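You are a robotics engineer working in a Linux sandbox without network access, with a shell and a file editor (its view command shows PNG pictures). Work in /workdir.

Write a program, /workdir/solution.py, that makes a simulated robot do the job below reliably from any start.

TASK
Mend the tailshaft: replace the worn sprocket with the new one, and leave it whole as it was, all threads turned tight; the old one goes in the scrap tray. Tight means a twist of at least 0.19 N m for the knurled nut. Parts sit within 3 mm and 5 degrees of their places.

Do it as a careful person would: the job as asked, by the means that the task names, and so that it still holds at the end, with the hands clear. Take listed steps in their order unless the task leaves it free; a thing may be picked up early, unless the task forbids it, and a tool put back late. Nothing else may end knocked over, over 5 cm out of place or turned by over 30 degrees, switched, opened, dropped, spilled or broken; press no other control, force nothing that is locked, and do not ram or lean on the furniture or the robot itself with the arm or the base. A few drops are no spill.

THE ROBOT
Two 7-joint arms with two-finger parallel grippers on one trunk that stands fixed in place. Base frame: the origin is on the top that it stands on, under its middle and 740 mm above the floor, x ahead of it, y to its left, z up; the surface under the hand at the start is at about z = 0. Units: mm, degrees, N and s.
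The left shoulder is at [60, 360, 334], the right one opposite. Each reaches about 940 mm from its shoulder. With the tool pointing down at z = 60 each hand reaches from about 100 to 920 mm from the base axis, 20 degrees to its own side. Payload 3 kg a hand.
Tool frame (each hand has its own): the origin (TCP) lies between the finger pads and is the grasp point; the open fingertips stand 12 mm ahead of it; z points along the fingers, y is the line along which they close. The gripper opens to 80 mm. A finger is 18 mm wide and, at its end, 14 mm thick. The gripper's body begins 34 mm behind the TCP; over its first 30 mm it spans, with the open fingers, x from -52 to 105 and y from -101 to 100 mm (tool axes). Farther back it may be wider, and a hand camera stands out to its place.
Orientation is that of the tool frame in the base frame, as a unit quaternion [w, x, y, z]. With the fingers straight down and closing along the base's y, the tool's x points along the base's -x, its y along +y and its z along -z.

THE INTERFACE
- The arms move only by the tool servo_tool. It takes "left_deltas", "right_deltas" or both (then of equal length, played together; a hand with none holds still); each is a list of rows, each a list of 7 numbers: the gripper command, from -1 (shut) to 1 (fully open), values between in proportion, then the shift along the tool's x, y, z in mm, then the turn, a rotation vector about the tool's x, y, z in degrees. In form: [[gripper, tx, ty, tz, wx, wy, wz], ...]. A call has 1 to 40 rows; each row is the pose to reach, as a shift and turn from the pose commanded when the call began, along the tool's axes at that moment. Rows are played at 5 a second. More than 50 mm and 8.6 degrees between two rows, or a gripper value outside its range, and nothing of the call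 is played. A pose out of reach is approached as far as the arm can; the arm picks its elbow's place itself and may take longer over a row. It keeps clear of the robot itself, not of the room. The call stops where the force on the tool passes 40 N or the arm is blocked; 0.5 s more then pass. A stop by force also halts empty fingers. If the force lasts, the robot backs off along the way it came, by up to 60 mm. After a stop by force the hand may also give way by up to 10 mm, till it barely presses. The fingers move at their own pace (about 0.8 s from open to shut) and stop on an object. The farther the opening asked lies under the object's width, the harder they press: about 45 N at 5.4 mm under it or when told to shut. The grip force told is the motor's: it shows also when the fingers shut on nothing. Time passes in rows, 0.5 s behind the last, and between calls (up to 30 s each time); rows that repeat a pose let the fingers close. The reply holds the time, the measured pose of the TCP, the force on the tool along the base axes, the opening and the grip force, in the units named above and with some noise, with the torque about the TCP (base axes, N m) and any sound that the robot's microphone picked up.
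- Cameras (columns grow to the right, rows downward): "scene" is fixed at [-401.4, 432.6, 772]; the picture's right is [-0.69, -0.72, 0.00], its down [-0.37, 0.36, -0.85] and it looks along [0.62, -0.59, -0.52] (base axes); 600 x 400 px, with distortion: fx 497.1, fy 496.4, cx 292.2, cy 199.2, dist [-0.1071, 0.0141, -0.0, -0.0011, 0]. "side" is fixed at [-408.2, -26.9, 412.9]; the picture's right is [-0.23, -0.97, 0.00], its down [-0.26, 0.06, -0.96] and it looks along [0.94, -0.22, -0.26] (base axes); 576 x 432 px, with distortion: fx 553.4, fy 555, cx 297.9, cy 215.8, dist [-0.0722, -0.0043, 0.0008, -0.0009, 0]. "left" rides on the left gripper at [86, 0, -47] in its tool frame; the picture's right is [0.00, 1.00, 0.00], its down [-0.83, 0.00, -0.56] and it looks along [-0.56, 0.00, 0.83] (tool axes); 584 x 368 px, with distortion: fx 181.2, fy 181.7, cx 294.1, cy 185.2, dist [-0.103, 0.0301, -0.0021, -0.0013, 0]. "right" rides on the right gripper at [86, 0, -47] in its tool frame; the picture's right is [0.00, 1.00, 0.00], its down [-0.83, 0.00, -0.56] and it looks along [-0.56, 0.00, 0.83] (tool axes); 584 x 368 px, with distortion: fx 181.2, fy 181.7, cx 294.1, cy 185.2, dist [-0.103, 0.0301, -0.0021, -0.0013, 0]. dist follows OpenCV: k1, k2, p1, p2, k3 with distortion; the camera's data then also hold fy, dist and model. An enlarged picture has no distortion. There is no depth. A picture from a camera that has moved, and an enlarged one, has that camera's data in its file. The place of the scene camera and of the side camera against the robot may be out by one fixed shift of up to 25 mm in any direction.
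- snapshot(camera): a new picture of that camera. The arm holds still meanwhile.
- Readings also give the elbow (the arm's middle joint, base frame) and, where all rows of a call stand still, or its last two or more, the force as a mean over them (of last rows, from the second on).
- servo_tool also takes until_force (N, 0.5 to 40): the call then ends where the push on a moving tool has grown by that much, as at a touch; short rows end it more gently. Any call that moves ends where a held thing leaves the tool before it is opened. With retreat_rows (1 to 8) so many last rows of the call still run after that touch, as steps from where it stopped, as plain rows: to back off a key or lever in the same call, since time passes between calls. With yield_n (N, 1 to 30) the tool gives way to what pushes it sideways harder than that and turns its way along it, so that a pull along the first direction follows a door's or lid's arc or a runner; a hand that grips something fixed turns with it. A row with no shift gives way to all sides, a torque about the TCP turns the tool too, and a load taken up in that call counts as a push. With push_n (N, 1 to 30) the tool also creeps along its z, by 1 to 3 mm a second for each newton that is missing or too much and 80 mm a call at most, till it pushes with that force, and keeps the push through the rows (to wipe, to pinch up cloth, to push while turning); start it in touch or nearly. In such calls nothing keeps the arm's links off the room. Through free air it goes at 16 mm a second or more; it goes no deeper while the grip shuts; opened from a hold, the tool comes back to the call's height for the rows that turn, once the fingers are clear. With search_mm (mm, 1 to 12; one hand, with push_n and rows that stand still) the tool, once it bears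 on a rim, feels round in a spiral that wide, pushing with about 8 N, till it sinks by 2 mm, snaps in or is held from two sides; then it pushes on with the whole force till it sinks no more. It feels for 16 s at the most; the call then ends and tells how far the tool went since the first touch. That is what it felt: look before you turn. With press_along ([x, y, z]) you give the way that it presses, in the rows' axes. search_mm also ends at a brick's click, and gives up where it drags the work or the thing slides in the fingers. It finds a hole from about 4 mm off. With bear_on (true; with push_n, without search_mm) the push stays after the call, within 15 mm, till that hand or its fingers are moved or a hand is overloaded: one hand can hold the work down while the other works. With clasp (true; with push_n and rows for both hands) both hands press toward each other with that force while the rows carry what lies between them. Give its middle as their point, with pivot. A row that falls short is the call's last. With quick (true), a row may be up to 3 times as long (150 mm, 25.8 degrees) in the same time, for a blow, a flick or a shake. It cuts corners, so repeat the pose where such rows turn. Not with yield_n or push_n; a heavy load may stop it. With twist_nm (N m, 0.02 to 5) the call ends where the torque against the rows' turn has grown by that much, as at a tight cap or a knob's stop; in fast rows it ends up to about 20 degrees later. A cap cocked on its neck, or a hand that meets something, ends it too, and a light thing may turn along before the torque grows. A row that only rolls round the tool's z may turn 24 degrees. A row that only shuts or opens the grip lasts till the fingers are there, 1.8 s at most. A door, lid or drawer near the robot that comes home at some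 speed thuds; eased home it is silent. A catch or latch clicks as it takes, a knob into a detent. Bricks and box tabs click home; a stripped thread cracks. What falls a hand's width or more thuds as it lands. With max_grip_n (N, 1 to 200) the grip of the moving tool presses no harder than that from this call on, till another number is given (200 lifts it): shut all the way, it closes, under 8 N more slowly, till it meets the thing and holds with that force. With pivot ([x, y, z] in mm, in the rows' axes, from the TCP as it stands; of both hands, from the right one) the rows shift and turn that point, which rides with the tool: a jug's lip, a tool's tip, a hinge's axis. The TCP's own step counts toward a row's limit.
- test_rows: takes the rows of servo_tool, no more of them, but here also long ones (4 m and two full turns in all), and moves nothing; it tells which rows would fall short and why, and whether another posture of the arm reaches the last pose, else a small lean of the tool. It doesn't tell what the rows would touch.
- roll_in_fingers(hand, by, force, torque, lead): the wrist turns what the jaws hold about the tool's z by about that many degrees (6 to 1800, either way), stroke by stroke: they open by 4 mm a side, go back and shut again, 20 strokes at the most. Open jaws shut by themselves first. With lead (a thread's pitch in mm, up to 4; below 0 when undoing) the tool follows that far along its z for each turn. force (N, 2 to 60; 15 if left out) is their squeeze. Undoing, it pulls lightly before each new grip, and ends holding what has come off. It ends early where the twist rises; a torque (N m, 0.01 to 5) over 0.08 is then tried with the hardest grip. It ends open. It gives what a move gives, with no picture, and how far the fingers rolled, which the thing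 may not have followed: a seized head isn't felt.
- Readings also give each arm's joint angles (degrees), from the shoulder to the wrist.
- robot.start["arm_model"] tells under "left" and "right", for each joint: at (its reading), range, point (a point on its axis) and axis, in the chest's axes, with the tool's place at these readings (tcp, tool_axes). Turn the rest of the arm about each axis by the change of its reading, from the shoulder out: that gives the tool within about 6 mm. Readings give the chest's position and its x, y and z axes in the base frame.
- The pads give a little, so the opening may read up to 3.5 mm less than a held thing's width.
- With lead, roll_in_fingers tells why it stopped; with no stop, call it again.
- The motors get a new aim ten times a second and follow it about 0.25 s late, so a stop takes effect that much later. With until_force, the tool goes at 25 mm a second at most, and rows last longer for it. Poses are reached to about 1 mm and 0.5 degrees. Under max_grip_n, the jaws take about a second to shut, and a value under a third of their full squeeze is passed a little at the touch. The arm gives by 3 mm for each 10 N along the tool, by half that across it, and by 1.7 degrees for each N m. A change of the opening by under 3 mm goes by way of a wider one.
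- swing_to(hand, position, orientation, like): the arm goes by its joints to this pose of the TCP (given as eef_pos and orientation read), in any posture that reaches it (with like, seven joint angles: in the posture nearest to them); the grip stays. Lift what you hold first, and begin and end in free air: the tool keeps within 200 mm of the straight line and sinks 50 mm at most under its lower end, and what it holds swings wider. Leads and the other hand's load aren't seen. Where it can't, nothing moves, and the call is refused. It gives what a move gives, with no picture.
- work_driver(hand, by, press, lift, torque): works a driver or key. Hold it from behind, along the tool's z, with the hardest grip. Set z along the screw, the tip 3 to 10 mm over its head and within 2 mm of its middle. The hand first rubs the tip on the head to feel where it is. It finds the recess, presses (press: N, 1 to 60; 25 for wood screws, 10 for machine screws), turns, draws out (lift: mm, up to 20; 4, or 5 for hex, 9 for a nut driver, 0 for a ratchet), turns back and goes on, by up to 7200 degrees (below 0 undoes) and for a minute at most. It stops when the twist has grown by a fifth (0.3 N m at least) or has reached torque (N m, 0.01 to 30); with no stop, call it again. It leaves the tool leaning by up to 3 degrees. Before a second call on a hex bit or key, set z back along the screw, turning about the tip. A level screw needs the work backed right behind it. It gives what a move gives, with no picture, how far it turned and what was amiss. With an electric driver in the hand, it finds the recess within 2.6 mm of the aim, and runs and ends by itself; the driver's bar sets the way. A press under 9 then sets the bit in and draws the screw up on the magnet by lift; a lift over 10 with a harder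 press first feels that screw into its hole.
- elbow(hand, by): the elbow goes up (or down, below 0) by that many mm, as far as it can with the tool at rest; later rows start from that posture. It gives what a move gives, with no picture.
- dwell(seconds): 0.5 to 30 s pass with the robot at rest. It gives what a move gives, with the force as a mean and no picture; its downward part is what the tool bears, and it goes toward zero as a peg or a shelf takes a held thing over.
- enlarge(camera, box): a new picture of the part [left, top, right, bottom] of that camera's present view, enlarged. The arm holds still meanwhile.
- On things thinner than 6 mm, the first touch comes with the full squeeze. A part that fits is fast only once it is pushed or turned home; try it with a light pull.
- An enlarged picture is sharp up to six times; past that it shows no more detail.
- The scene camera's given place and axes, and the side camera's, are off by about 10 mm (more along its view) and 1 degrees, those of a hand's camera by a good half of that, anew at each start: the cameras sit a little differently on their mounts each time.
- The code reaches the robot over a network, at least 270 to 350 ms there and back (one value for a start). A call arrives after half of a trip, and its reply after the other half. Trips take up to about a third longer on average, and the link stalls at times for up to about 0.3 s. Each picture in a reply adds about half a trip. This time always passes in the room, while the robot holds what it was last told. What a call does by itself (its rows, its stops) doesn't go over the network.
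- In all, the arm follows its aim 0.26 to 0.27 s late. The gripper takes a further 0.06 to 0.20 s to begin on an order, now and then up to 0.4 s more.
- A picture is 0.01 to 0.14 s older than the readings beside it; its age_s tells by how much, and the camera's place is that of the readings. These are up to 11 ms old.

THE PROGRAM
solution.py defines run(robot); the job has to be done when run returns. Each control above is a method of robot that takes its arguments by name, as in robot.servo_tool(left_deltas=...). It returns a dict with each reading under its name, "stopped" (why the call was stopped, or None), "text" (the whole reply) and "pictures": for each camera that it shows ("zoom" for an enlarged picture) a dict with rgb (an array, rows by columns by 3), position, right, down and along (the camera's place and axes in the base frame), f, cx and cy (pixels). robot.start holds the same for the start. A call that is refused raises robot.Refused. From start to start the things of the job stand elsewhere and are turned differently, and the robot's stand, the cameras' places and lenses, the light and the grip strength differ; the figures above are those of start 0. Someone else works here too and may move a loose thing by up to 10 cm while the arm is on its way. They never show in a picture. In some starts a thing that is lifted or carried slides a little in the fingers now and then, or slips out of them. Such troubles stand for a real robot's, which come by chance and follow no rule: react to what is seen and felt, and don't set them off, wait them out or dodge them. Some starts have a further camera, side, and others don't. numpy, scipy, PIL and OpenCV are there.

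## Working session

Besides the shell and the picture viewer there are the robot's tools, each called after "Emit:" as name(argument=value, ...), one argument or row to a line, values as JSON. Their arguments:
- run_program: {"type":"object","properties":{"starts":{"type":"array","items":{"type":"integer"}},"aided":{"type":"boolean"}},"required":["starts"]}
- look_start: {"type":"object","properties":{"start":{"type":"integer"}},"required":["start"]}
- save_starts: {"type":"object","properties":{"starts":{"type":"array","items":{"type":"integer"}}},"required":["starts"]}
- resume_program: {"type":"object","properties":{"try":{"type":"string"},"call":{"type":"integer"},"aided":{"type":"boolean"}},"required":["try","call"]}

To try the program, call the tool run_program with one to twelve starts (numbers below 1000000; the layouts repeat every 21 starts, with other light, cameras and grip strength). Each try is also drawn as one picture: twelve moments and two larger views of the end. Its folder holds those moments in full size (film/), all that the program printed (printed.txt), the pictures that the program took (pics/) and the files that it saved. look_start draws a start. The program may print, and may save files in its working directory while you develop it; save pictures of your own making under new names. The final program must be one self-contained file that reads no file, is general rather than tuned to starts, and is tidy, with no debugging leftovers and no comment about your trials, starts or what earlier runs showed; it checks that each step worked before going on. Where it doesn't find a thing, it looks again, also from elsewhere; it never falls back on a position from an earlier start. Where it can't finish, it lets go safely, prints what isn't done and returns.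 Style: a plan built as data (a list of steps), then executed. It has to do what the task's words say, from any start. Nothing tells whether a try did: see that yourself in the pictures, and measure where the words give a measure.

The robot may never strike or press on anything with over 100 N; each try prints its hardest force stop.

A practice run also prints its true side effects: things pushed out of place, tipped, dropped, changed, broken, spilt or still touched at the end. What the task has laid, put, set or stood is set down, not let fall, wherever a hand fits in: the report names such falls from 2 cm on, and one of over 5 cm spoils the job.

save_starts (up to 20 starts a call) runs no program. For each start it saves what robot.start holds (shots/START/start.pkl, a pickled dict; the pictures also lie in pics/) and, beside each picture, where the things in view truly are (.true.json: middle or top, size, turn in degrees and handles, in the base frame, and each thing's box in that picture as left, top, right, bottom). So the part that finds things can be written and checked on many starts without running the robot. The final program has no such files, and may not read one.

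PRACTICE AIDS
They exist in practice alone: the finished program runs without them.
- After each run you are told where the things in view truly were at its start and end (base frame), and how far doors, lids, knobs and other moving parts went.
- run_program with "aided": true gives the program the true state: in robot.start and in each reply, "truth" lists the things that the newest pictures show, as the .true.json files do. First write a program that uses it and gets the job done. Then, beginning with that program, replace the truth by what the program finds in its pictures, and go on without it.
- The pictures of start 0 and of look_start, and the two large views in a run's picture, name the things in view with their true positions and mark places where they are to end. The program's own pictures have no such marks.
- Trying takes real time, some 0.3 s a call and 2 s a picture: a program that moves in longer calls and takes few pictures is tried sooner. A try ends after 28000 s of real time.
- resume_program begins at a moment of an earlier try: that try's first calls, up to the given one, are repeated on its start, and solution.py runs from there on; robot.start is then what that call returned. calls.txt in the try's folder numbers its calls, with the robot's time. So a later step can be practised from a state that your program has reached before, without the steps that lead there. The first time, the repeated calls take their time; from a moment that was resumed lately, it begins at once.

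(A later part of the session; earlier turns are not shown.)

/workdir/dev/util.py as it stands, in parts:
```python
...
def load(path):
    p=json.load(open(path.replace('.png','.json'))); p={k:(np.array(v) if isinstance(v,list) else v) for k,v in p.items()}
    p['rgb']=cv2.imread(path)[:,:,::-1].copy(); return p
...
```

Emit:
run_program(
  starts=[0,1,2,3,7,8,9,11,13,14,15,18],
  aided=true,
)

```text
start 0: the program ran to its end; ended at 9 s after 7 calls; force stops 0; side effects: none; picture: runs/014_start0/film.png
truly, at the start (base frame, mm): guide disc middle [223.0, -202.0, 32.0], turned -45.0 degrees; new sprocket middle [289.0, -107.0, 14.0], turned -156.0 degrees; guide disc middle [223.0, -202.0, 72.0], turned -45.0 degrees; spacer sleeve middle [223.0, -202.0, 86.0], turned -45.0 degrees; shaft bearing middle [223.0, -202.0, 100.0], turned -45.0 degrees; thrust collar middle [223.0, -202.0, 110.0], turned -45.0 degrees; knurled nut middle [223.0, -202.0, 122.0], turned -45.0 degrees; worn sprocket middle [223.0, -202.0, 52.0], turned -45.0 degrees; scrap tray top [370.0, -308.0, 4.0], turned -46.0 degrees; leaflet middle [507.0, 10.0, 133.0], turned -62.0 degrees; scrap tray middle [370.0, -308.0, 15.0], turned -46.0 degrees
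truly, at the end (base frame, mm): guide disc middle [223.0, -202.0, 32.0], turned -45.0 degrees; new sprocket middle [289.0, -107.0, 14.0], turned -156.0 degrees; guide disc middle [223.0, -202.0, 72.0], turned -45.0 degrees; spacer sleeve middle [223.0, -202.0, 86.0], turned -45.0 degrees; shaft bearing middle [223.0, -202.0, 100.0], turned -45.0 degrees; thrust collar middle [223.0, -202.0, 110.0], turned -45.0 degrees; knurled nut middle [223.0, -202.0, 122.0], turned -45.0 degrees; worn sprocket middle [223.0, -202.0, 52.0], turned -45.0 degrees; scrap tray top [370.0, -308.0, 4.0], turned -46.0 degrees
left survey [240. 180. 440. 160.  34.] [ 13.3 -35.1  17.7 132.6  14.1 115.2   7. ] 4.404082452719877 from [ 35.8   2.7   5.6 113.7  -0.3  63.6  41.5]
   route 1 True dt 2.2 [239.9 180.5 439.7 160.1  33.9] [ 13.9 -35.1  17.2 132.7  14.  115.    7.3]
right survey [ 290. -180.  440.  200.   34.] [ 32.2 -25.7   0.1 127.1   7.4 111.8  13. ] 3.495515564018837 from [-21.6 -27.2   1.1 149.8   0.6  57.4 -20.9]
   route 2 True dt 4.5 [ 289.4 -179.8  439.9 -160.    34. ] [ 31.  -25.7   1.1 127.1   7.7 111.9  12.6]

start 1: the program ran to its end; ended at 7 s after 6 calls; force stops 0; side effects: none; picture: runs/014_start1/film.png
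truly, at the start (base frame, mm): guide disc middle [215.0, 0.0, 32.0], turned -90.0 degrees; new sprocket middle [327.0, 212.0, 14.0], turned -127.0 degrees; guide disc middle [215.0, 0.0, 72.0], turned -90.0 degrees; spacer sleeve middle [215.0, 0.0, 86.0], turned -90.0 degrees; shaft bearing middle [215.0, 0.0, 100.0], turned -90.0 degrees; thrust collar middle [215.0, 0.0, 110.0], turned -90.0 degrees; knurled nut middle [215.0, 0.0, 122.0], turned -90.0 degrees; worn sprocket middle [215.0, 0.0, 52.0], turned -90.0 degrees; scrap tray top [220.0, -212.0, 4.0], turned -101.0 degrees; leaflet middle [555.0, 98.0, 133.0], turned -73.0 degrees; scrap tray middle [220.0, -212.0, 15.0], turned -101.0 degrees
truly, at the end (base frame, mm): guide disc middle [215.0, 0.0, 32.0], turned -90.0 degrees; new sprocket middle [327.0, 212.0, 14.0], turned -127.0 degrees; guide disc middle [215.0, 0.0, 72.0], turned -90.0 degrees; spacer sleeve middle [215.0, 0.0, 86.0], turned -90.0 degrees; shaft bearing middle [215.0, 0.0, 100.0], turned -90.0 degrees; thrust collar middle [215.0, 0.0, 110.0], turned -90.0 degrees; knurled nut middle [215.0, 0.0, 122.0], turned -90.0 degrees; worn sprocket middle [215.0, 0.0, 52.0], turned -90.0 degrees; scrap tray top [220.0, -212.0, 4.0], turned -101.0 degrees; scrap tray middle [220.0, -212.0, 15.0], turned -101.0 degrees; leaflet middle [555.0, 98.0, 133.0], turned -73.0 degrees
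left survey [290. 180. 440. 160.  34.] [ 32.2 -25.7   0.1 127.1   7.4 111.8  13. ] 3.165515564018837 from [ 19.4  -0.9   7.2 118.    0.1  62.9  26.5]
   route 1 True dt 2.2 [289.9 180.5 439.9 159.7  33.9] [ 31.3 -25.8   0.9 127.1   7.5 111.8  12.4]
right survey [ 290. -180.  440.  200.   34.] [ 32.2 -25.7   0.1 127.1   7.4 111.8  13. ] 2.7935155640188376 from [  1.8 -31.9   4.7 142.8   2.7  69.1   4.9]
   route 1 True dt 2.1 [ 289.6 -179.6  440.  -160.2   33.9] [ 31.  -25.8   1.2 127.2   7.6 111.8  12.9]

start 2: the program ran to its end; ended at 9 s after 8 calls; force stops 0; side effects: none; picture: runs/014_start2/film.png
truly, at the start (base frame, mm): guide disc middle [152.0, -131.0, 32.0], turned -45.0 degrees; new sprocket middle [41.0, -189.0, 14.0], turned 33.0 degrees; guide disc middle [152.0, -131.0, 72.0], turned -45.0 degrees; spacer sleeve middle [152.0, -131.0, 86.0], turned -45.0 degrees; shaft bearing middle [152.0, -131.0, 100.0], turned -45.0 degrees; thrust collar middle [152.0, -131.0, 110.0], turned -45.0 degrees; knurled nut middle [152.0, -131.0, 122.0], turned -45.0 degrees; worn sprocket middle [152.0, -131.0, 52.0], turned -45.0 degrees; scrap tray top [260.0, -276.0, 4.0], turned -61.0 degrees; leaflet middle [446.0, -17.0, 133.0], turned -25.0 degrees
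truly, at the end (base frame, mm): guide disc middle [152.0, -131.0, 32.0], turned -45.0 degrees; new sprocket middle [41.0, -189.0, 14.0], turned 33.0 degrees; guide disc middle [152.0, -131.0, 72.0], turned -45.0 degrees; spacer sleeve middle [152.0, -131.0, 86.0], turned -45.0 degrees; shaft bearing middle [152.0, -131.0, 100.0], turned -45.0 degrees; thrust collar middle [152.0, -131.0, 110.0], turned -45.0 degrees; knurled nut middle [152.0, -131.0, 122.0], turned -45.0 degrees; worn sprocket middle [152.0, -131.0, 52.0], turned -45.0 degrees; scrap tray top [260.0, -276.0, 4.0], turned -61.0 degrees; scrap tray middle [260.0, -276.0, 15.0], turned -61.0 degrees; leaflet middle [446.0, -17.0, 133.0], turned -25.0 degrees
left survey [240. 180. 440. 160.  34.] [  1.6 -37.8  26.3 132.1  16.4 117.    1. ] 6.647484638854409 from [ 43.    9.3   4.  100.5  -0.7  70.2  47.2]
   route 2 True dt 3.8 [240.2 180.2 440.1 160.1  33.8] [  1.6 -37.9  26.1 132.2  16.6 116.9   0.9]
right survey [ 290. -240.  440.  200.   34.] [ 21.8 -30.9   2.5 131.    3.6 113.7   4. ] 2.8538964443327535 from [-18.  -20.8  -1.9 130.7  -0.7  70.  -19.5]
   route 2 True dt 3.5 [ 289.7 -240.   440.2 -159.8   34.3] [ 22.1 -30.7   2.4 130.9   3.3 114.    4. ]

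start 3: the program ran to its end; ended at 8 s after 7 calls; force stops 0; side effects: none; picture: runs/014_start3/film.png
truly, at the start (base frame, mm): guide disc middle [223.0, -202.0, 32.0], turned -45.0 degrees; new sprocket middle [143.0, -3.0, 14.0], turned 134.0 degrees; guide disc middle [223.0, -202.0, 72.0], turned -45.0 degrees; spacer sleeve middle [223.0, -202.0, 86.0], turned -45.0 degrees; shaft bearing middle [223.0, -202.0, 100.0], turned -45.0 degrees; thrust collar middle [223.0, -202.0, 110.0], turned -45.0 degrees; knurled nut middle [223.0, -202.0, 122.0], turned -45.0 degrees; worn sprocket middle [223.0, -202.0, 52.0], turned -45.0 degrees; scrap tray top [371.0, -396.0, 4.0], turned -70.0 degrees; leaflet middle [504.0, -107.0, 133.0], turned -41.0 degrees; scrap tray middle [371.0, -396.0, 15.0], turned -70.0 degrees
truly, at the end (base frame, mm): guide disc middle [223.0, -202.0, 32.0], turned -45.0 degrees; new sprocket middle [143.0, -3.0, 14.0], turned 134.0 degrees; guide disc middle [223.0, -202.0, 72.0], turned -45.0 degrees; spacer sleeve middle [223.0, -202.0, 86.0], turned -45.0 degrees; shaft bearing middle [223.0, -202.0, 100.0], turned -45.0 degrees; thrust collar middle [223.0, -202.0, 110.0], turned -45.0 degrees; knurled nut middle [223.0, -202.0, 122.0], turned -45.0 degrees; worn sprocket middle [223.0, -202.0, 52.0], turned -45.0 degrees; scrap tray top [371.0, -396.0, 4.0], turned -70.0 degrees; leaflet middle [504.0, -107.0, 133.0], turned -41.0 degrees
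left survey [240. 180. 440. 160.  34.] [ 39.8 -33.3  -2.7 133.2   9.2 112.4  19. ] 3.0660423104486116 from [ 36.2  10.3   2.2 101.6  -0.4  68.1  38.5]
   route 1 True dt 2.2 [240.2 180.2 439.8 159.8  33.8] [ 39.3 -33.4  -2.3 133.3   9.2 112.2  18.6]
right survey [ 290. -240.  440.  200.   34.] [ 29.  -30.9  -3.2 131.1   2.3 113.6   7. ] 2.9200049392372454 from [-13.6 -36.3  -0.3 147.6  -0.2  68.7 -13.7]
   route 2 True dt 3.5 [ 289.9 -240.   439.7 -159.7   33.7] [ 29.2 -31.2  -3.3 131.3   2.1 113.3   6.9]

start 7: the program ran to its end; ended at 6 s after 6 calls; force stops 0; side effects: none; picture: runs/014_start7/film.png
truly, at the start (base frame, mm): guide disc middle [215.0, 100.0, 32.0], turned -90.0 degrees; new sprocket middle [107.0, 202.0, 14.0], turned -5.0 degrees; guide disc middle [215.0, 100.0, 72.0], turned -90.0 degrees; spacer sleeve middle [215.0, 100.0, 86.0], turned -90.0 degrees; shaft bearing middle [215.0, 100.0, 100.0], turned -90.0 degrees; thrust collar middle [215.0, 100.0, 110.0], turned -90.0 degrees; knurled nut middle [215.0, 100.0, 122.0], turned -90.0 degrees; worn sprocket middle [215.0, 100.0, 52.0], turned -90.0 degrees; scrap tray top [207.0, -126.0, 4.0], turned -57.0 degrees; leaflet middle [605.0, 53.0, 133.0], turned -79.0 degrees
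truly, at the end (base frame, mm): guide disc middle [215.0, 100.0, 32.0], turned -90.0 degrees; new sprocket middle [107.0, 202.0, 14.0], turned -5.0 degrees; guide disc middle [215.0, 100.0, 72.0], turned -90.0 degrees; spacer sleeve middle [215.0, 100.0, 86.0], turned -90.0 degrees; shaft bearing middle [215.0, 100.0, 100.0], turned -90.0 degrees; thrust collar middle [215.0, 100.0, 110.0], turned -90.0 degrees; knurled nut middle [215.0, 100.0, 122.0], turned -90.0 degrees; worn sprocket middle [215.0, 100.0, 52.0], turned -90.0 degrees; scrap tray top [207.0, -126.0, 4.0], turned -57.0 degrees; scrap tray middle [207.0, -126.0, 15.0], turned -57.0 degrees
left survey [290. 180. 440. 160.  34.] [ 32.2 -25.7   0.1 127.1   7.4 111.8  13. ] 2.673515564018837 from [  4.8 -27.3  -0.5 136.2  -0.3  71.1   4.5]
   route 1 True dt 2.0 [289.9 180.2 439.5 159.8  33.8] [ 31.3 -25.8   0.9 127.2   7.6 111.7  12.4]
right survey [ 240. -180.  440.  200.   34.] [ 39.8 -33.3  -2.7 133.2   9.2 112.4  19. ] 2.8620423104486106 from [ 30.5  -7.8   4.7 116.3   0.7  71.5  34.9]
   route 1 True dt 2.0 [ 239.7 -180.4  439.8 -160.1   33.9] [ 38.8 -33.4  -2.  133.3   9.4 112.4  18.5]

start 8: the program ran to its end; ended at 8 s after 7 calls; force stops 0; side effects: none; picture: runs/014_start8/film.png
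truly, at the start (base frame, mm): guide disc middle [215.0, 0.0, 32.0], turned -90.0 degrees; new sprocket middle [100.0, -24.0, 14.0], turned 89.0 degrees; guide disc middle [215.0, 0.0, 72.0], turned -90.0 degrees; spacer sleeve middle [215.0, 0.0, 86.0], turned -90.0 degrees; shaft bearing middle [215.0, 0.0, 100.0], turned -90.0 degrees; thrust collar middle [215.0, 0.0, 110.0], turned -90.0 degrees; knurled nut middle [215.0, 0.0, 122.0], turned -90.0 degrees; worn sprocket middle [215.0, 0.0, 52.0], turned -90.0 degrees; scrap tray top [269.0, -249.0, 4.0], turned -105.0 degrees; leaflet middle [546.0, -100.0, 133.0], turned -97.0 degrees; scrap tray middle [269.0, -249.0, 15.0], turned -105.0 degrees
truly, at the end (base frame, mm): guide disc middle [215.0, 0.0, 32.0], turned -90.0 degrees; new sprocket middle [100.0, -24.0, 14.0], turned 89.0 degrees; guide disc middle [215.0, 0.0, 72.0], turned -90.0 degrees; spacer sleeve middle [215.0, 0.0, 86.0], turned -90.0 degrees; shaft bearing middle [215.0, 0.0, 100.0], turned -90.0 degrees; thrust collar middle [215.0, 0.0, 110.0], turned -90.0 degrees; knurled nut middle [215.0, 0.0, 122.0], turned -90.0 degrees; worn sprocket middle [215.0, 0.0, 52.0], turned -90.0 degrees; scrap tray top [269.0, -249.0, 4.0], turned -105.0 degrees; scrap tray middle [269.0, -249.0, 15.0], turned -105.0 degrees; leaflet middle [546.0, -100.0, 133.0], turned -97.0 degrees
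left survey [290. 180. 440. 160.  34.] [ 32.2 -25.7   0.1 127.1   7.4 111.8  13. ] 3.021515564018837 from [ 23.    1.8   6.  113.   -0.2  65.3  29.1]
   route 1 True dt 2.1 [289.7 179.9 440.4 159.8  33.6] [ 30.6 -26.    1.5 127.2   7.7 111.7  12.2]
right survey [ 290. -180.  440.  200.   34.] [ 32.2 -25.7   0.1 127.1   7.4 111.8  13. ] 3.129515564018837 from [  1.4 -40.1   2.3 156.6   1.7  63.5   2.4]
   route 2 True dt 3.3 [ 289.6 -180.2  440.  -160.1   33.9] [ 31.3 -25.7   1.  127.1   7.5 111.9  13. ]

start 9: the program ran to its end; ended at 6 s after 6 calls; force stops 0; side effects: none; picture: runs/014_start9/film.png
truly, at the start (base frame, mm): guide disc middle [131.0, 11.0, 32.0], turned 45.0 degrees; new sprocket middle [36.0, -161.0, 14.0], turned -75.0 degrees; guide disc middle [131.0, 11.0, 72.0], turned 45.0 degrees; spacer sleeve middle [131.0, 11.0, 86.0], turned 45.0 degrees; shaft bearing middle [131.0, 11.0, 100.0], turned 45.0 degrees; thrust collar middle [131.0, 11.0, 110.0], turned 45.0 degrees; knurled nut middle [131.0, 11.0, 122.0], turned 45.0 degrees; worn sprocket middle [131.0, 11.0, 52.0], turned 45.0 degrees; scrap tray top [303.0, 79.0, 4.0], turned 81.0 degrees
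truly, at the end (base frame, mm): guide disc middle [131.0, 11.0, 32.0], turned 45.0 degrees; new sprocket middle [36.0, -161.0, 14.0], turned -75.0 degrees; guide disc middle [131.0, 11.0, 72.0], turned 45.0 degrees; spacer sleeve middle [131.0, 11.0, 86.0], turned 45.0 degrees; shaft bearing middle [131.0, 11.0, 100.0], turned 45.0 degrees; thrust collar middle [131.0, 11.0, 110.0], turned 45.0 degrees; knurled nut middle [131.0, 11.0, 122.0], turned 45.0 degrees; worn sprocket middle [131.0, 11.0, 52.0], turned 45.0 degrees; scrap tray top [303.0, 79.0, 4.0], turned 81.0 degrees; scrap tray middle [303.0, 79.0, 15.0], turned 81.0 degrees
left survey [290. 180. 440. 160.  34.] [ 32.2 -25.7   0.1 127.1   7.4 111.8  13. ] 2.667515564018837 from [  2.4 -14.8  -1.  123.6  -0.3  71.2   1.5]
   route 1 True dt 1.9 [289.5 179.9 439.7 160.   33.8] [ 31.1 -25.9   1.1 127.2   7.6 111.7  12.7]
right survey [ 290. -180.  440.  200.   34.] [ 32.2 -25.7   0.1 127.1   7.4 111.8  13. ] 3.0035155640188376 from [ 16.2  -6.3   5.8 120.6   0.7  65.6  21.7]
   route 1 True dt 2.2 [ 289.5 -180.1  439.5 -160.1   33.9] [ 30.9 -25.9   1.3 127.2   7.6 111.8  12.7]

start 11: the program crashed; ended at 4 s after 2 calls; force stops 0; side effects: none; picture: runs/014_start11/film.png
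truly, at the start (base frame, mm): guide disc middle [223.0, 202.0, 32.0], turned -135.0 degrees; new sprocket middle [310.0, 338.0, 14.0], turned 168.0 degrees; guide disc middle [223.0, 202.0, 72.0], turned -135.0 degrees; spacer sleeve middle [223.0, 202.0, 86.0], turned -135.0 degrees; shaft bearing middle [223.0, 202.0, 100.0], turned -135.0 degrees; thrust collar middle [223.0, 202.0, 110.0], turned -135.0 degrees; knurled nut middle [223.0, 202.0, 122.0], turned -135.0 degrees; worn sprocket middle [223.0, 202.0, 52.0], turned -135.0 degrees; scrap tray top [66.0, 162.0, 4.0], turned -138.0 degrees
truly, at the end (base frame, mm): guide disc middle [223.0, 202.0, 32.0], turned -135.0 degrees; new sprocket middle [310.0, 338.0, 14.0], turned 168.0 degrees; guide disc middle [223.0, 202.0, 72.0], turned -135.0 degrees; spacer sleeve middle [223.0, 202.0, 86.0], turned -135.0 degrees; shaft bearing middle [223.0, 202.0, 100.0], turned -135.0 degrees; thrust collar middle [223.0, 202.0, 110.0], turned -135.0 degrees; knurled nut middle [223.0, 202.0, 122.0], turned -135.0 degrees; worn sprocket middle [223.0, 202.0, 52.0], turned -135.0 degrees; scrap tray top [66.0, 162.0, 4.0], turned -138.0 degrees
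left survey [240. 240. 440. 160.  34.] [ 24.2 -39.1   3.1 136.9   5.9 115.9   7. ] 4.926211688618633 from [-20.5 -23.3   0.1 144.2   0.   59.1 -20.4]
   route 2 True dt 4.2 [239.8 239.7 440.3 159.9  34.1] [ 24.8 -39.1   2.6 136.9   5.9 116.    7.2]
Traceback (most recent call last):
  File "solution.py", line 670, in run
    st=pl.stances(h,poses,0,tool_balls(80))[0]
       ~~~~~~~~~~~~~~~~~~~~~~~~~~~~~~~~~~~~^^^
IndexError: list index out of range

start 13: the program ran to its end; ended at 6 s after 6 calls; force stops 0; side effects: none; picture: runs/014_start13/film.png
truly, at the start (base frame, mm): guide disc middle [131.0, 11.0, 32.0], turned 45.0 degrees; new sprocket middle [-81.0, -208.0, 14.0], turned 137.0 degrees; guide disc middle [131.0, 11.0, 72.0], turned 45.0 degrees; spacer sleeve middle [131.0, 11.0, 86.0], turned 45.0 degrees; shaft bearing middle [131.0, 11.0, 100.0], turned 45.0 degrees; thrust collar middle [131.0, 11.0, 110.0], turned 45.0 degrees; knurled nut middle [131.0, 11.0, 122.0], turned 45.0 degrees; worn sprocket middle [131.0, 11.0, 52.0], turned 45.0 degrees; scrap tray top [289.0, 59.0, 4.0], turned 31.0 degrees; scrap tray middle [289.0, 59.0, 15.0], turned 31.0 degrees
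truly, at the end (base frame, mm): guide disc middle [131.0, 11.0, 32.0], turned 45.0 degrees; new sprocket middle [-81.0, -208.0, 14.0], turned 137.0 degrees; guide disc middle [131.0, 11.0, 72.0], turned 45.0 degrees; spacer sleeve middle [131.0, 11.0, 86.0], turned 45.0 degrees; shaft bearing middle [131.0, 11.0, 100.0], turned 45.0 degrees; thrust collar middle [131.0, 11.0, 110.0], turned 45.0 degrees; knurled nut middle [131.0, 11.0, 122.0], turned 45.0 degrees; worn sprocket middle [131.0, 11.0, 52.0], turned 45.0 degrees; scrap tray top [289.0, 59.0, 4.0], turned 31.0 degrees; scrap tray middle [289.0, 59.0, 15.0], turned 31.0 degrees
left survey [290. 180. 440. 160.  34.] [ 32.2 -25.7   0.1 127.1   7.4 111.8  13. ] 3.105515564018837 from [  5.5 -23.4   5.6 139.4   2.5  63.9   9.6]
   route 1 True dt 2.1 [289.7 179.9 440.1 160.   33.7] [ 31.3 -25.9   1.1 127.2   7.4 111.7  12.8]
right survey [ 290. -180.  440.  200.   34.] [ 32.2 -25.7   0.1 127.1   7.4 111.8  13. ] 3.1355155640188372 from [ 16.9  -5.6   5.4 122.2   0.6  63.4  22.1]
   route 1 True dt 2.3 [ 289.9 -179.5  440.  -159.9   33.8] [ 30.8 -25.9   1.3 127.2   7.7 111.6  12.5]

start 14: the program crashed; ended at 5 s after 2 calls; force stops 0; side effects: none; picture: runs/014_start14/film.png
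truly, at the start (base frame, mm): guide disc middle [223.0, 202.0, 32.0], turned -135.0 degrees; new sprocket middle [196.0, 430.0, 14.0], turned -36.0 degrees; guide disc middle [223.0, 202.0, 72.0], turned -135.0 degrees; spacer sleeve middle [223.0, 202.0, 86.0], turned -135.0 degrees; shaft bearing middle [223.0, 202.0, 100.0], turned -135.0 degrees; thrust collar middle [223.0, 202.0, 110.0], turned -135.0 degrees; knurled nut middle [223.0, 202.0, 122.0], turned -135.0 degrees; worn sprocket middle [223.0, 202.0, 52.0], turned -135.0 degrees; scrap tray top [64.0, 164.0, 4.0], turned -141.0 degrees
truly, at the end (base frame, mm): guide disc middle [223.0, 202.0, 32.0], turned -135.0 degrees; new sprocket middle [196.0, 430.0, 14.0], turned -36.0 degrees; guide disc middle [223.0, 202.0, 72.0], turned -135.0 degrees; spacer sleeve middle [223.0, 202.0, 86.0], turned -135.0 degrees; shaft bearing middle [223.0, 202.0, 100.0], turned -135.0 degrees; thrust collar middle [223.0, 202.0, 110.0], turned -135.0 degrees; knurled nut middle [223.0, 202.0, 122.0], turned -135.0 degrees; worn sprocket middle [223.0, 202.0, 52.0], turned -135.0 degrees; scrap tray top [64.0, 164.0, 4.0], turned -141.0 degrees
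left survey [240. 240. 440. 160.  34.] [ 29.9 -39.1  -1.2 137.    4.9 115.6  10. ] 10.327048890868596 from [-22.7 -25.7   0.4 143.3   0.2  62.3 -22.4]
   route 2 True dt 4.9 [239.5 239.9 440.2 160.   34. ] [ 30.4 -39.2  -1.5 137.    4.8 115.6  10.3]
Traceback (most recent call last):
  File "solution.py", line 670, in run
    st=pl.stances(h,poses,0,tool_balls(80))[0]
       ~~~~~~~~~~~~~~~~~~~~~~~~~~~~~~~~~~~~^^^
IndexError: list index out of range

start 15: the program ran to its end; ended at 9 s after 7 calls; force stops 0; side effects: none; picture: runs/014_start15/film.png
truly, at the start (base frame, mm): guide disc middle [223.0, -202.0, 32.0], turned -45.0 degrees; new sprocket middle [278.0, -129.0, 14.0], turned 129.0 degrees; guide disc middle [223.0, -202.0, 72.0], turned -45.0 degrees; spacer sleeve middle [223.0, -202.0, 86.0], turned -45.0 degrees; shaft bearing middle [223.0, -202.0, 100.0], turned -45.0 degrees; thrust collar middle [223.0, -202.0, 110.0], turned -45.0 degrees; knurled nut middle [223.0, -202.0, 122.0], turned -45.0 degrees; worn sprocket middle [223.0, -202.0, 52.0], turned -45.0 degrees; scrap tray top [393.0, -329.0, 4.0], turned -74.0 degrees; leaflet middle [476.0, -26.0, 133.0], turned -27.0 degrees; scrap tray middle [393.0, -329.0, 15.0], turned -74.0 degrees
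truly, at the end (base frame, mm): guide disc middle [223.0, -202.0, 32.0], turned -45.0 degrees; new sprocket middle [278.0, -129.0, 14.0], turned 129.0 degrees; guide disc middle [223.0, -202.0, 72.0], turned -45.0 degrees; spacer sleeve middle [223.0, -202.0, 86.0], turned -45.0 degrees; shaft bearing middle [223.0, -202.0, 100.0], turned -45.0 degrees; thrust collar middle [223.0, -202.0, 110.0], turned -45.0 degrees; knurled nut middle [223.0, -202.0, 122.0], turned -45.0 degrees; worn sprocket middle [223.0, -202.0, 52.0], turned -45.0 degrees; scrap tray top [393.0, -329.0, 4.0], turned -74.0 degrees; leaflet middle [476.0, -26.0, 133.0], turned -27.0 degrees
left survey [240. 180. 440. 160.  34.] [ 39.8 -33.3  -2.7 133.2   9.2 112.4  19. ] 3.2504001612682694 from [28.9 14.1  9.6 95.7 -2.5 70.4 39. ]
   route 1 True dt 2.4 [239.7 179.9 440.1 160.3  34.1] [ 38.5 -33.2  -1.8 133.2   9.5 112.5  18.6]
right survey [ 290. -180.  440.  200.   34.] [ 32.2 -25.7   0.1 127.1   7.4 111.8  13. ] 3.5050334278515423 from [-22.4 -29.2   1.3 151.9   0.8  57.3 -21.6]
   route 2 True dt 4.4 [ 290.  -180.1  439.7 -160.2   34.1] [ 31.3 -25.6   0.9 127.1   7.6 112.   12.9]

start 18: the program ran to its end; ended at 7 s after 6 calls; force stops 0; side effects: none; picture: runs/014_start18/film.png
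truly, at the start (base frame, mm): guide disc middle [215.0, 100.0, 32.0], turned -90.0 degrees; new sprocket middle [116.0, 26.0, 14.0], turned -98.0 degrees; guide disc middle [215.0, 100.0, 72.0], turned -90.0 degrees; spacer sleeve middle [215.0, 100.0, 86.0], turned -90.0 degrees; shaft bearing middle [215.0, 100.0, 100.0], turned -90.0 degrees; thrust collar middle [215.0, 100.0, 110.0], turned -90.0 degrees; knurled nut middle [215.0, 100.0, 122.0], turned -90.0 degrees; worn sprocket middle [215.0, 100.0, 52.0], turned -90.0 degrees; scrap tray top [186.0, -164.0, 4.0], turned -78.0 degrees; leaflet middle [585.0, -21.0, 133.0], turned -99.0 degrees
truly, at the end (base frame, mm): guide disc middle [215.0, 100.0, 32.0], turned -90.0 degrees; new sprocket middle [116.0, 26.0, 14.0], turned -98.0 degrees; guide disc middle [215.0, 100.0, 72.0], turned -90.0 degrees; spacer sleeve middle [215.0, 100.0, 86.0], turned -90.0 degrees; shaft bearing middle [215.0, 100.0, 100.0], turned -90.0 degrees; thrust collar middle [215.0, 100.0, 110.0], turned -90.0 degrees; knurled nut middle [215.0, 100.0, 122.0], turned -90.0 degrees; worn sprocket middle [215.0, 100.0, 52.0], turned -90.0 degrees; scrap tray top [186.0, -164.0, 4.0], turned -78.0 degrees; scrap tray middle [186.0, -164.0, 15.0], turned -78.0 degrees
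left survey [290. 180. 440. 160.  34.] [ 32.2 -25.7   0.1 127.1   7.4 111.8  13. ] 3.2255155640188367 from [ -6.9 -18.3  -0.1 136.5   0.   61.9  -6.9]
   route 1 True dt 2.2 [289.7 179.4 440.5 160.   33.9] [ 31.4 -25.7   0.9 127.    7.5 111.9  12.8]
right survey [ 290. -180.  440.  200.   34.] [ 32.2 -25.7   0.1 127.1   7.4 111.8  13. ] 3.345515564018837 from [ 19.2  -2.4   5.7 122.5   0.3  59.9  24.8]
   route 1 True dt 2.3 [ 290.2 -180.   439.8 -159.9   33.6] [ 30.3 -25.9   1.7 127.2   7.7 111.6  12.2]
```

```bash
cd /workdir; ls runs; for d in runs/01[4-9]* runs/02*; do echo $d; cat $d/printed.txt | cut -c1-200; done; ls runs/014*
```

```text
003_start5
004_start5
005_start5
006_start5
007_start7
008_start5
009_start5
010_start5
011_start5
012_start5
013_start5
014_start0
014_start1
014_start11
014_start13
014_start14
014_start15
014_start18
014_start2
014_start3
014_start7
014_start8
014_start9
runs/014_start0
left survey [240. 180. 440. 160.  34.] [ 13.3 -35.1  17.7 132.6  14.1 115.2   7. ] 4.404082452719877 from [ 35.8   2.7   5.6 113.7  -0.3  63.6  41.5]
   route 1 True dt 2.2 [239.9 180.5 439.7 160.1  33.9] [ 13.9 -35.1  17.2 132.7  14.  115.    7.3]
right survey [ 290. -180.  440.  200.   34.] [ 32.2 -25.7   0.1 127.1   7.4 111.8  13. ] 3.495515564018837 from [-21.6 -27.2   1.1 149.8   0.6  57.4 -20.9]
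   route 2 True dt 4.5 [ 289.4 -179.8  439.9 -160.    34. ] [ 31.  -25.7   1.1 127.1   7.7 111.9  12.6]
runs/014_start1
left survey [290. 180. 440. 160.  34.] [ 32.2 -25.7   0.1 127.1   7.4 111.8  13. ] 3.165515564018837 from [ 19.4  -0.9   7.2 118.    0.1  62.9  26.5]
   route 1 True dt 2.2 [289.9 180.5 439.9 159.7  33.9] [ 31.3 -25.8   0.9 127.1   7.5 111.8  12.4]
right survey [ 290. -180.  440.  200.   34.] [ 32.2 -25.7   0.1 127.1   7.4 111.8  13. ] 2.7935155640188376 from [  1.8 -31.9   4.7 142.8   2.7  69.1   4.9]
   route 1 True dt 2.1 [ 289.6 -179.6  440.  -160.2   33.9] [ 31.  -25.8   1.2 127.2   7.6 111.8  12.9]
runs/014_start11
left survey [240. 240. 440. 160.  34.] [ 24.2 -39.1   3.1 136.9   5.9 115.9   7. ] 4.926211688618633 from [-20.5 -23.3   0.1 144.2   0.   59.1 -20.4]
   route 2 True dt 4.2 [239.8 239.7 440.3 159.9  34.1] [ 24.8 -39.1   2.6 136.9   5.9 116.    7.2]
Traceback (most recent call last):
  File "solution.py", line 670, in run
    st=pl.stances(h,poses,0,tool_balls(80))[0]
       ~~~~~~~~~~~~~~~~~~~~~~~~~~~~~~~~~~~~^^^
IndexError: list index out of range
runs/014_start13
left survey [290. 180. 440. 160.  34.] [ 32.2 -25.7   0.1 127.1   7.4 111.8  13. ] 3.105515564018837 from [  5.5 -23.4   5.6 139.4   2.5  63.9   9.6]
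   route 1 True dt 2.1 [289.7 179.9 440.1 160.   33.7] [ 31.3 -25.9   1.1 127.2   7.4 111.7  12.8]
right survey [ 290. -180.  440.  200.   34.] [ 32.2 -25.7   0.1 127.1   7.4 111.8  13. ] 3.1355155640188372 from [ 16.9  -5.6   5.4 122.2   0.6  63.4  22.1]
   route 1 True dt 2.3 [ 289.9 -179.5  440.  -159.9   33.8] [ 30.8 -25.9   1.3 127.2   7.7 111.6  12.5]
runs/014_start14
left survey [240. 240. 440. 160.  34.] [ 29.9 -39.1  -1.2 137.    4.9 115.6  10. ] 10.327048890868596 from [-22.7 -25.7   0.4 143.3   0.2  62.3 -22.4]
   route 2 True dt 4.9 [239.5 239.9 440.2 160.   34. ] [ 30.4 -39.2  -1.5 137.    4.8 115.6  10.3]
Traceback (most recent call last):
  File "solution.py", line 670, in run
    st=pl.stances(h,poses,0,tool_balls(80))[0]
       ~~~~~~~~~~~~~~~~~~~~~~~~~~~~~~~~~~~~^^^
IndexError: list index out of range
runs/014_start15
left survey [240. 180. 440. 160.  34.] [ 39.8 -33.3  -2.7 133.2   9.2 112.4  19. ] 3.2504001612682694 from [28.9 14.1  9.6 95.7 -2.5 70.4 39. ]
   route 1 True dt 2.4 [239.7 179.9 440.1 160.3  34.1] [ 38.5 -33.2  -1.8 133.2   9.5 112.5  18.6]
right survey [ 290. -180.  440.  200.   34.] [ 32.2 -25.7   0.1 127.1   7.4 111.8  13. ] 3.5050334278515423 from [-22.4 -29.2   1.3 151.9   0.8  57.3 -21.6]
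   route 2 True dt 4.4 [ 290.  -180.1  439.7 -160.2   34.1] [ 31.3 -25.6   0.9 127.1   7.6 112.   12.9]
runs/014_start18
left survey [290. 180. 440. 160.  34.] [ 32.2 -25.7   0.1 127.1   7.4 111.8  13. ] 3.2255155640188367 from [ -6.9 -18.3  -0.1 136.5   0.   61.9  -6.9]
   route 1 True dt 2.2 [289.7 179.4 440.5 160.   33.9] [ 31.4 -25.7   0.9 127.    7.5 111.9  12.8]
right survey [ 290. -180.  440.  200.   34.] [ 32.2 -25.7   0.1 127.1   7.4 111.8  13. ] 3.345515564018837 from [ 19.2  -2.4   5.7 122.5   0.3  59.9  24.8]
   route 1 True dt 2.3 [ 290.2 -180.   439.8 -159.9   33.6] [ 30.3 -25.9   1.7 127.2   7.7 111.6  12.2]
runs/014_start2
left survey [240. 180. 440. 160.  34.] [  1.6 -37.8  26.3 132.1  16.4 117.    1. ] 6.647484638854409 from [ 43.    9.3   4.  100.5  -0.7  70.2  47.2]
   route 2 True dt 3.8 [240.2 180.2 440.1 160.1  33.8] [  1.6 -37.9  26.1 132.2  16.6 116.9   0.9]
right survey [ 290. -240.  440.  200.   34.] [ 21.8 -30.9   2.5 131.    3.6 113.7   4. ] 2.8538964443327535 from [-18.  -20.8  -1.9 130.7  -0.7  70.  -19.5]
   route 2 True dt 3.5 [ 289.7 -240.   440.2 -159.8   34.3] [ 22.1 -30.7   2.4 130.9   3.3 114.    4. ]
runs/014_start3
left survey [240. 180. 440. 160.  34.] [ 39.8 -33.3  -2.7 133.2   9.2 112.4  19. ] 3.0660423104486116 from [ 36.2  10.3   2.2 101.6  -0.4  68.1  38.5]
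   route 1 True dt 2.2 [240.2 180.2 439.8 159.8  33.8] [ 39.3 -33.4  -2.3 133.3   9.2 112.2  18.6]
right survey [ 290. -240.  440.  200.   34.] [ 29.  -30.9  -3.2 131.1   2.3 113.6   7. ] 2.9200049392372454 from [-13.6 -36.3  -0.3 147.6  -0.2  68.7 -13.7]
   route 2 True dt 3.5 [ 289.9 -240.   439.7 -159.7   33.7] [ 29.2 -31.2  -3.3 131.3   2.1 113.3   6.9]
runs/014_start7
left survey [290. 180. 440. 160.  34.] [ 32.2 -25.7   0.1 127.1   7.4 111.8  13. ] 2.673515564018837 from [  4.8 -27.3  -0.5 136.2  -0.3  71.1   4.5]
   route 1 True dt 2.0 [289.9 180.2 439.5 159.8  33.8] [ 31.3 -25.8   0.9 127.2   7.6 111.7  12.4]
right survey [ 240. -180.  440.  200.   34.] [ 39.8 -33.3  -2.7 133.2   9.2 112.4  19. ] 2.8620423104486106 from [ 30.5  -7.8   4.7 116.3   0.7  71.5  34.9]
   route 1 True dt 2.0 [ 239.7 -180.4  439.8 -160.1   33.9] [ 38.8 -33.4  -2.  133.3   9.4 112.4  18.5]
runs/014_start8
left survey [290. 180. 440. 160.  34.] [ 32.2 -25.7   0.1 127.1   7.4 111.8  13. ] 3.021515564018837 from [ 23.    1.8   6.  113.   -0.2  65.3  29.1]
   route 1 True dt 2.1 [289.7 179.9 440.4 159.8  33.6] [ 30.6 -26.    1.5 127.2   7.7 111.7  12.2]
right survey [ 290. -180.  440.  200.   34.] [ 32.2 -25.7   0.1 127.1   7.4 111.8  13. ] 3.129515564018837 from [  1.4 -40.1   2.3 156.6   1.7  63.5   2.4]
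   route 2 True dt 3.3 [ 289.6 -180.2  440.  -160.1   33.9] [ 31.3 -25.7   1.  127.1   7.5 111.9  13. ]
runs/014_start9
left survey [290. 180. 440. 160.  34.] [ 32.2 -25.7   0.1 127.1   7.4 111.8  13. ] 2.667515564018837 from [  2.4 -14.8  -1.  123.6  -0.3  71.2   1.5]
   route 1 True dt 1.9 [289.5 179.9 439.7 160.   33.8] [ 31.1 -25.9   1.1 127.2   7.6 111.7  12.7]
right survey [ 290. -180.  440.  200.   34.] [ 32.2 -25.7   0.1 127.1   7.4 111.8  13. ] 3.0035155640188376 from [ 16.2  -6.3   5.8 120.6   0.7  65.6  21.7]
   route 1 True dt 2.2 [ 289.5 -180.1  439.5 -160.1   33.9] [ 30.9 -25.9   1.3 127.2   7.6 111.8  12.7]
runs/02*
runs/014_start0:
calls.txt
film
film.png
log.pkl
pics
printed.txt
solution.py

runs/014_start1:
calls.txt
film
film.png
log.pkl
pics
printed.txt
solution.py

runs/014_start11:
calls.txt
film
film.png
pics
printed.txt
solution.py

runs/014_start13:
calls.txt
film
film.png
log.pkl
pics
printed.txt
solution.py

runs/014_start14:
calls.txt
film
film.png
pics
printed.txt
solution.py

runs/014_start15:
calls.txt
film
film.png
log.pkl
pics
printed.txt
solution.py

runs/014_start18:
calls.txt
film
film.png
log.pkl
pics
printed.txt
solution.py

runs/014_start2:
calls.txt
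film
film.png
log.pkl
pics
printed.txt
solution.py

runs/014_start3:
calls.txt
film
film.png
log.pkl
pics
printed.txt
solution.py

runs/014_start7:
calls.txt
film
film.png
log.pkl
pics
printed.txt
solution.py

runs/014_start8:
calls.txt
film
film.png
log.pkl
pics
printed.txt
solution.py

runs/014_start9:
calls.txt
film
film.png
log.pkl
pics
printed.txt
solution.pycat: 'runs/02*/printed.txt': No such file or directory
```

```bash
cd /workdir; mkdir -p data; for d in runs/014_*; do [ -f $d/log.pkl ] && cp $d/log.pkl data/survey_${d##*start}.pkl; done; python3 - <<'EOF'
import pickle,numpy as np,cv2
ims=[]
for s in (0,2,3,8,9,13,15,18):
    L=pickle.load(open(f'data/survey_{s}.pkl','rb'))
    for e in L:
        if e['tag']=='survey':
            im=e['pic']['rgb'][:,:,::-1].copy(); cv2.putText(im,f"{s} {e['hand']}",(5,15),0,0.5,(0,255,255)); ims.append(cv2.resize(im,None,fx=0.8,fy=0.8,interpolation=cv2.INTER_AREA))
cv2.imwrite('viz/a.png',np.vstack([np.hstack(ims[i:i+4]) for i in range(0,16,4)]))
print({k:(v if not hasattr(v,'shape') or v.size<10 else v.shape) for k,v in L[0]['pic'].items()}); print({k:(v if not hasattr(v,'shape') or v.size<10 else v.shape) for k,v in L[1]['pic'].items()})
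EOF
```

```text
{'position': array([248.9, 195.3, 527.2]), 'right': array([ 3.419e-01,  9.398e-01, -1.000e-04]), 'down': array([ 0.9398, -0.3419,  0.0038]), 'along': array([ 0.0036, -0.0014, -1.    ]), 'f': 181.2, 'cx': 294.1, 'cy': 185.2, 'fy': 181.7, 'dist': array([-0.103 ,  0.0301, -0.0021, -0.0013,  0.    ]), 'model': 'radial', 'age_s': 0.073, 'rgb': (368, 584, 3)}
{'position': array([248.9, 195.3, 527.2]), 'right': array([ 3.418e-01,  9.398e-01, -1.000e-04]), 'down': array([ 0.9398, -0.3418,  0.0038]), 'along': array([ 0.0036, -0.0014, -1.    ]), 'f': 1049.8, 'cx': 561.0, 'cy': 192.1, 'age_s': 0.095, 'rgb': (372, 584, 3)}
```

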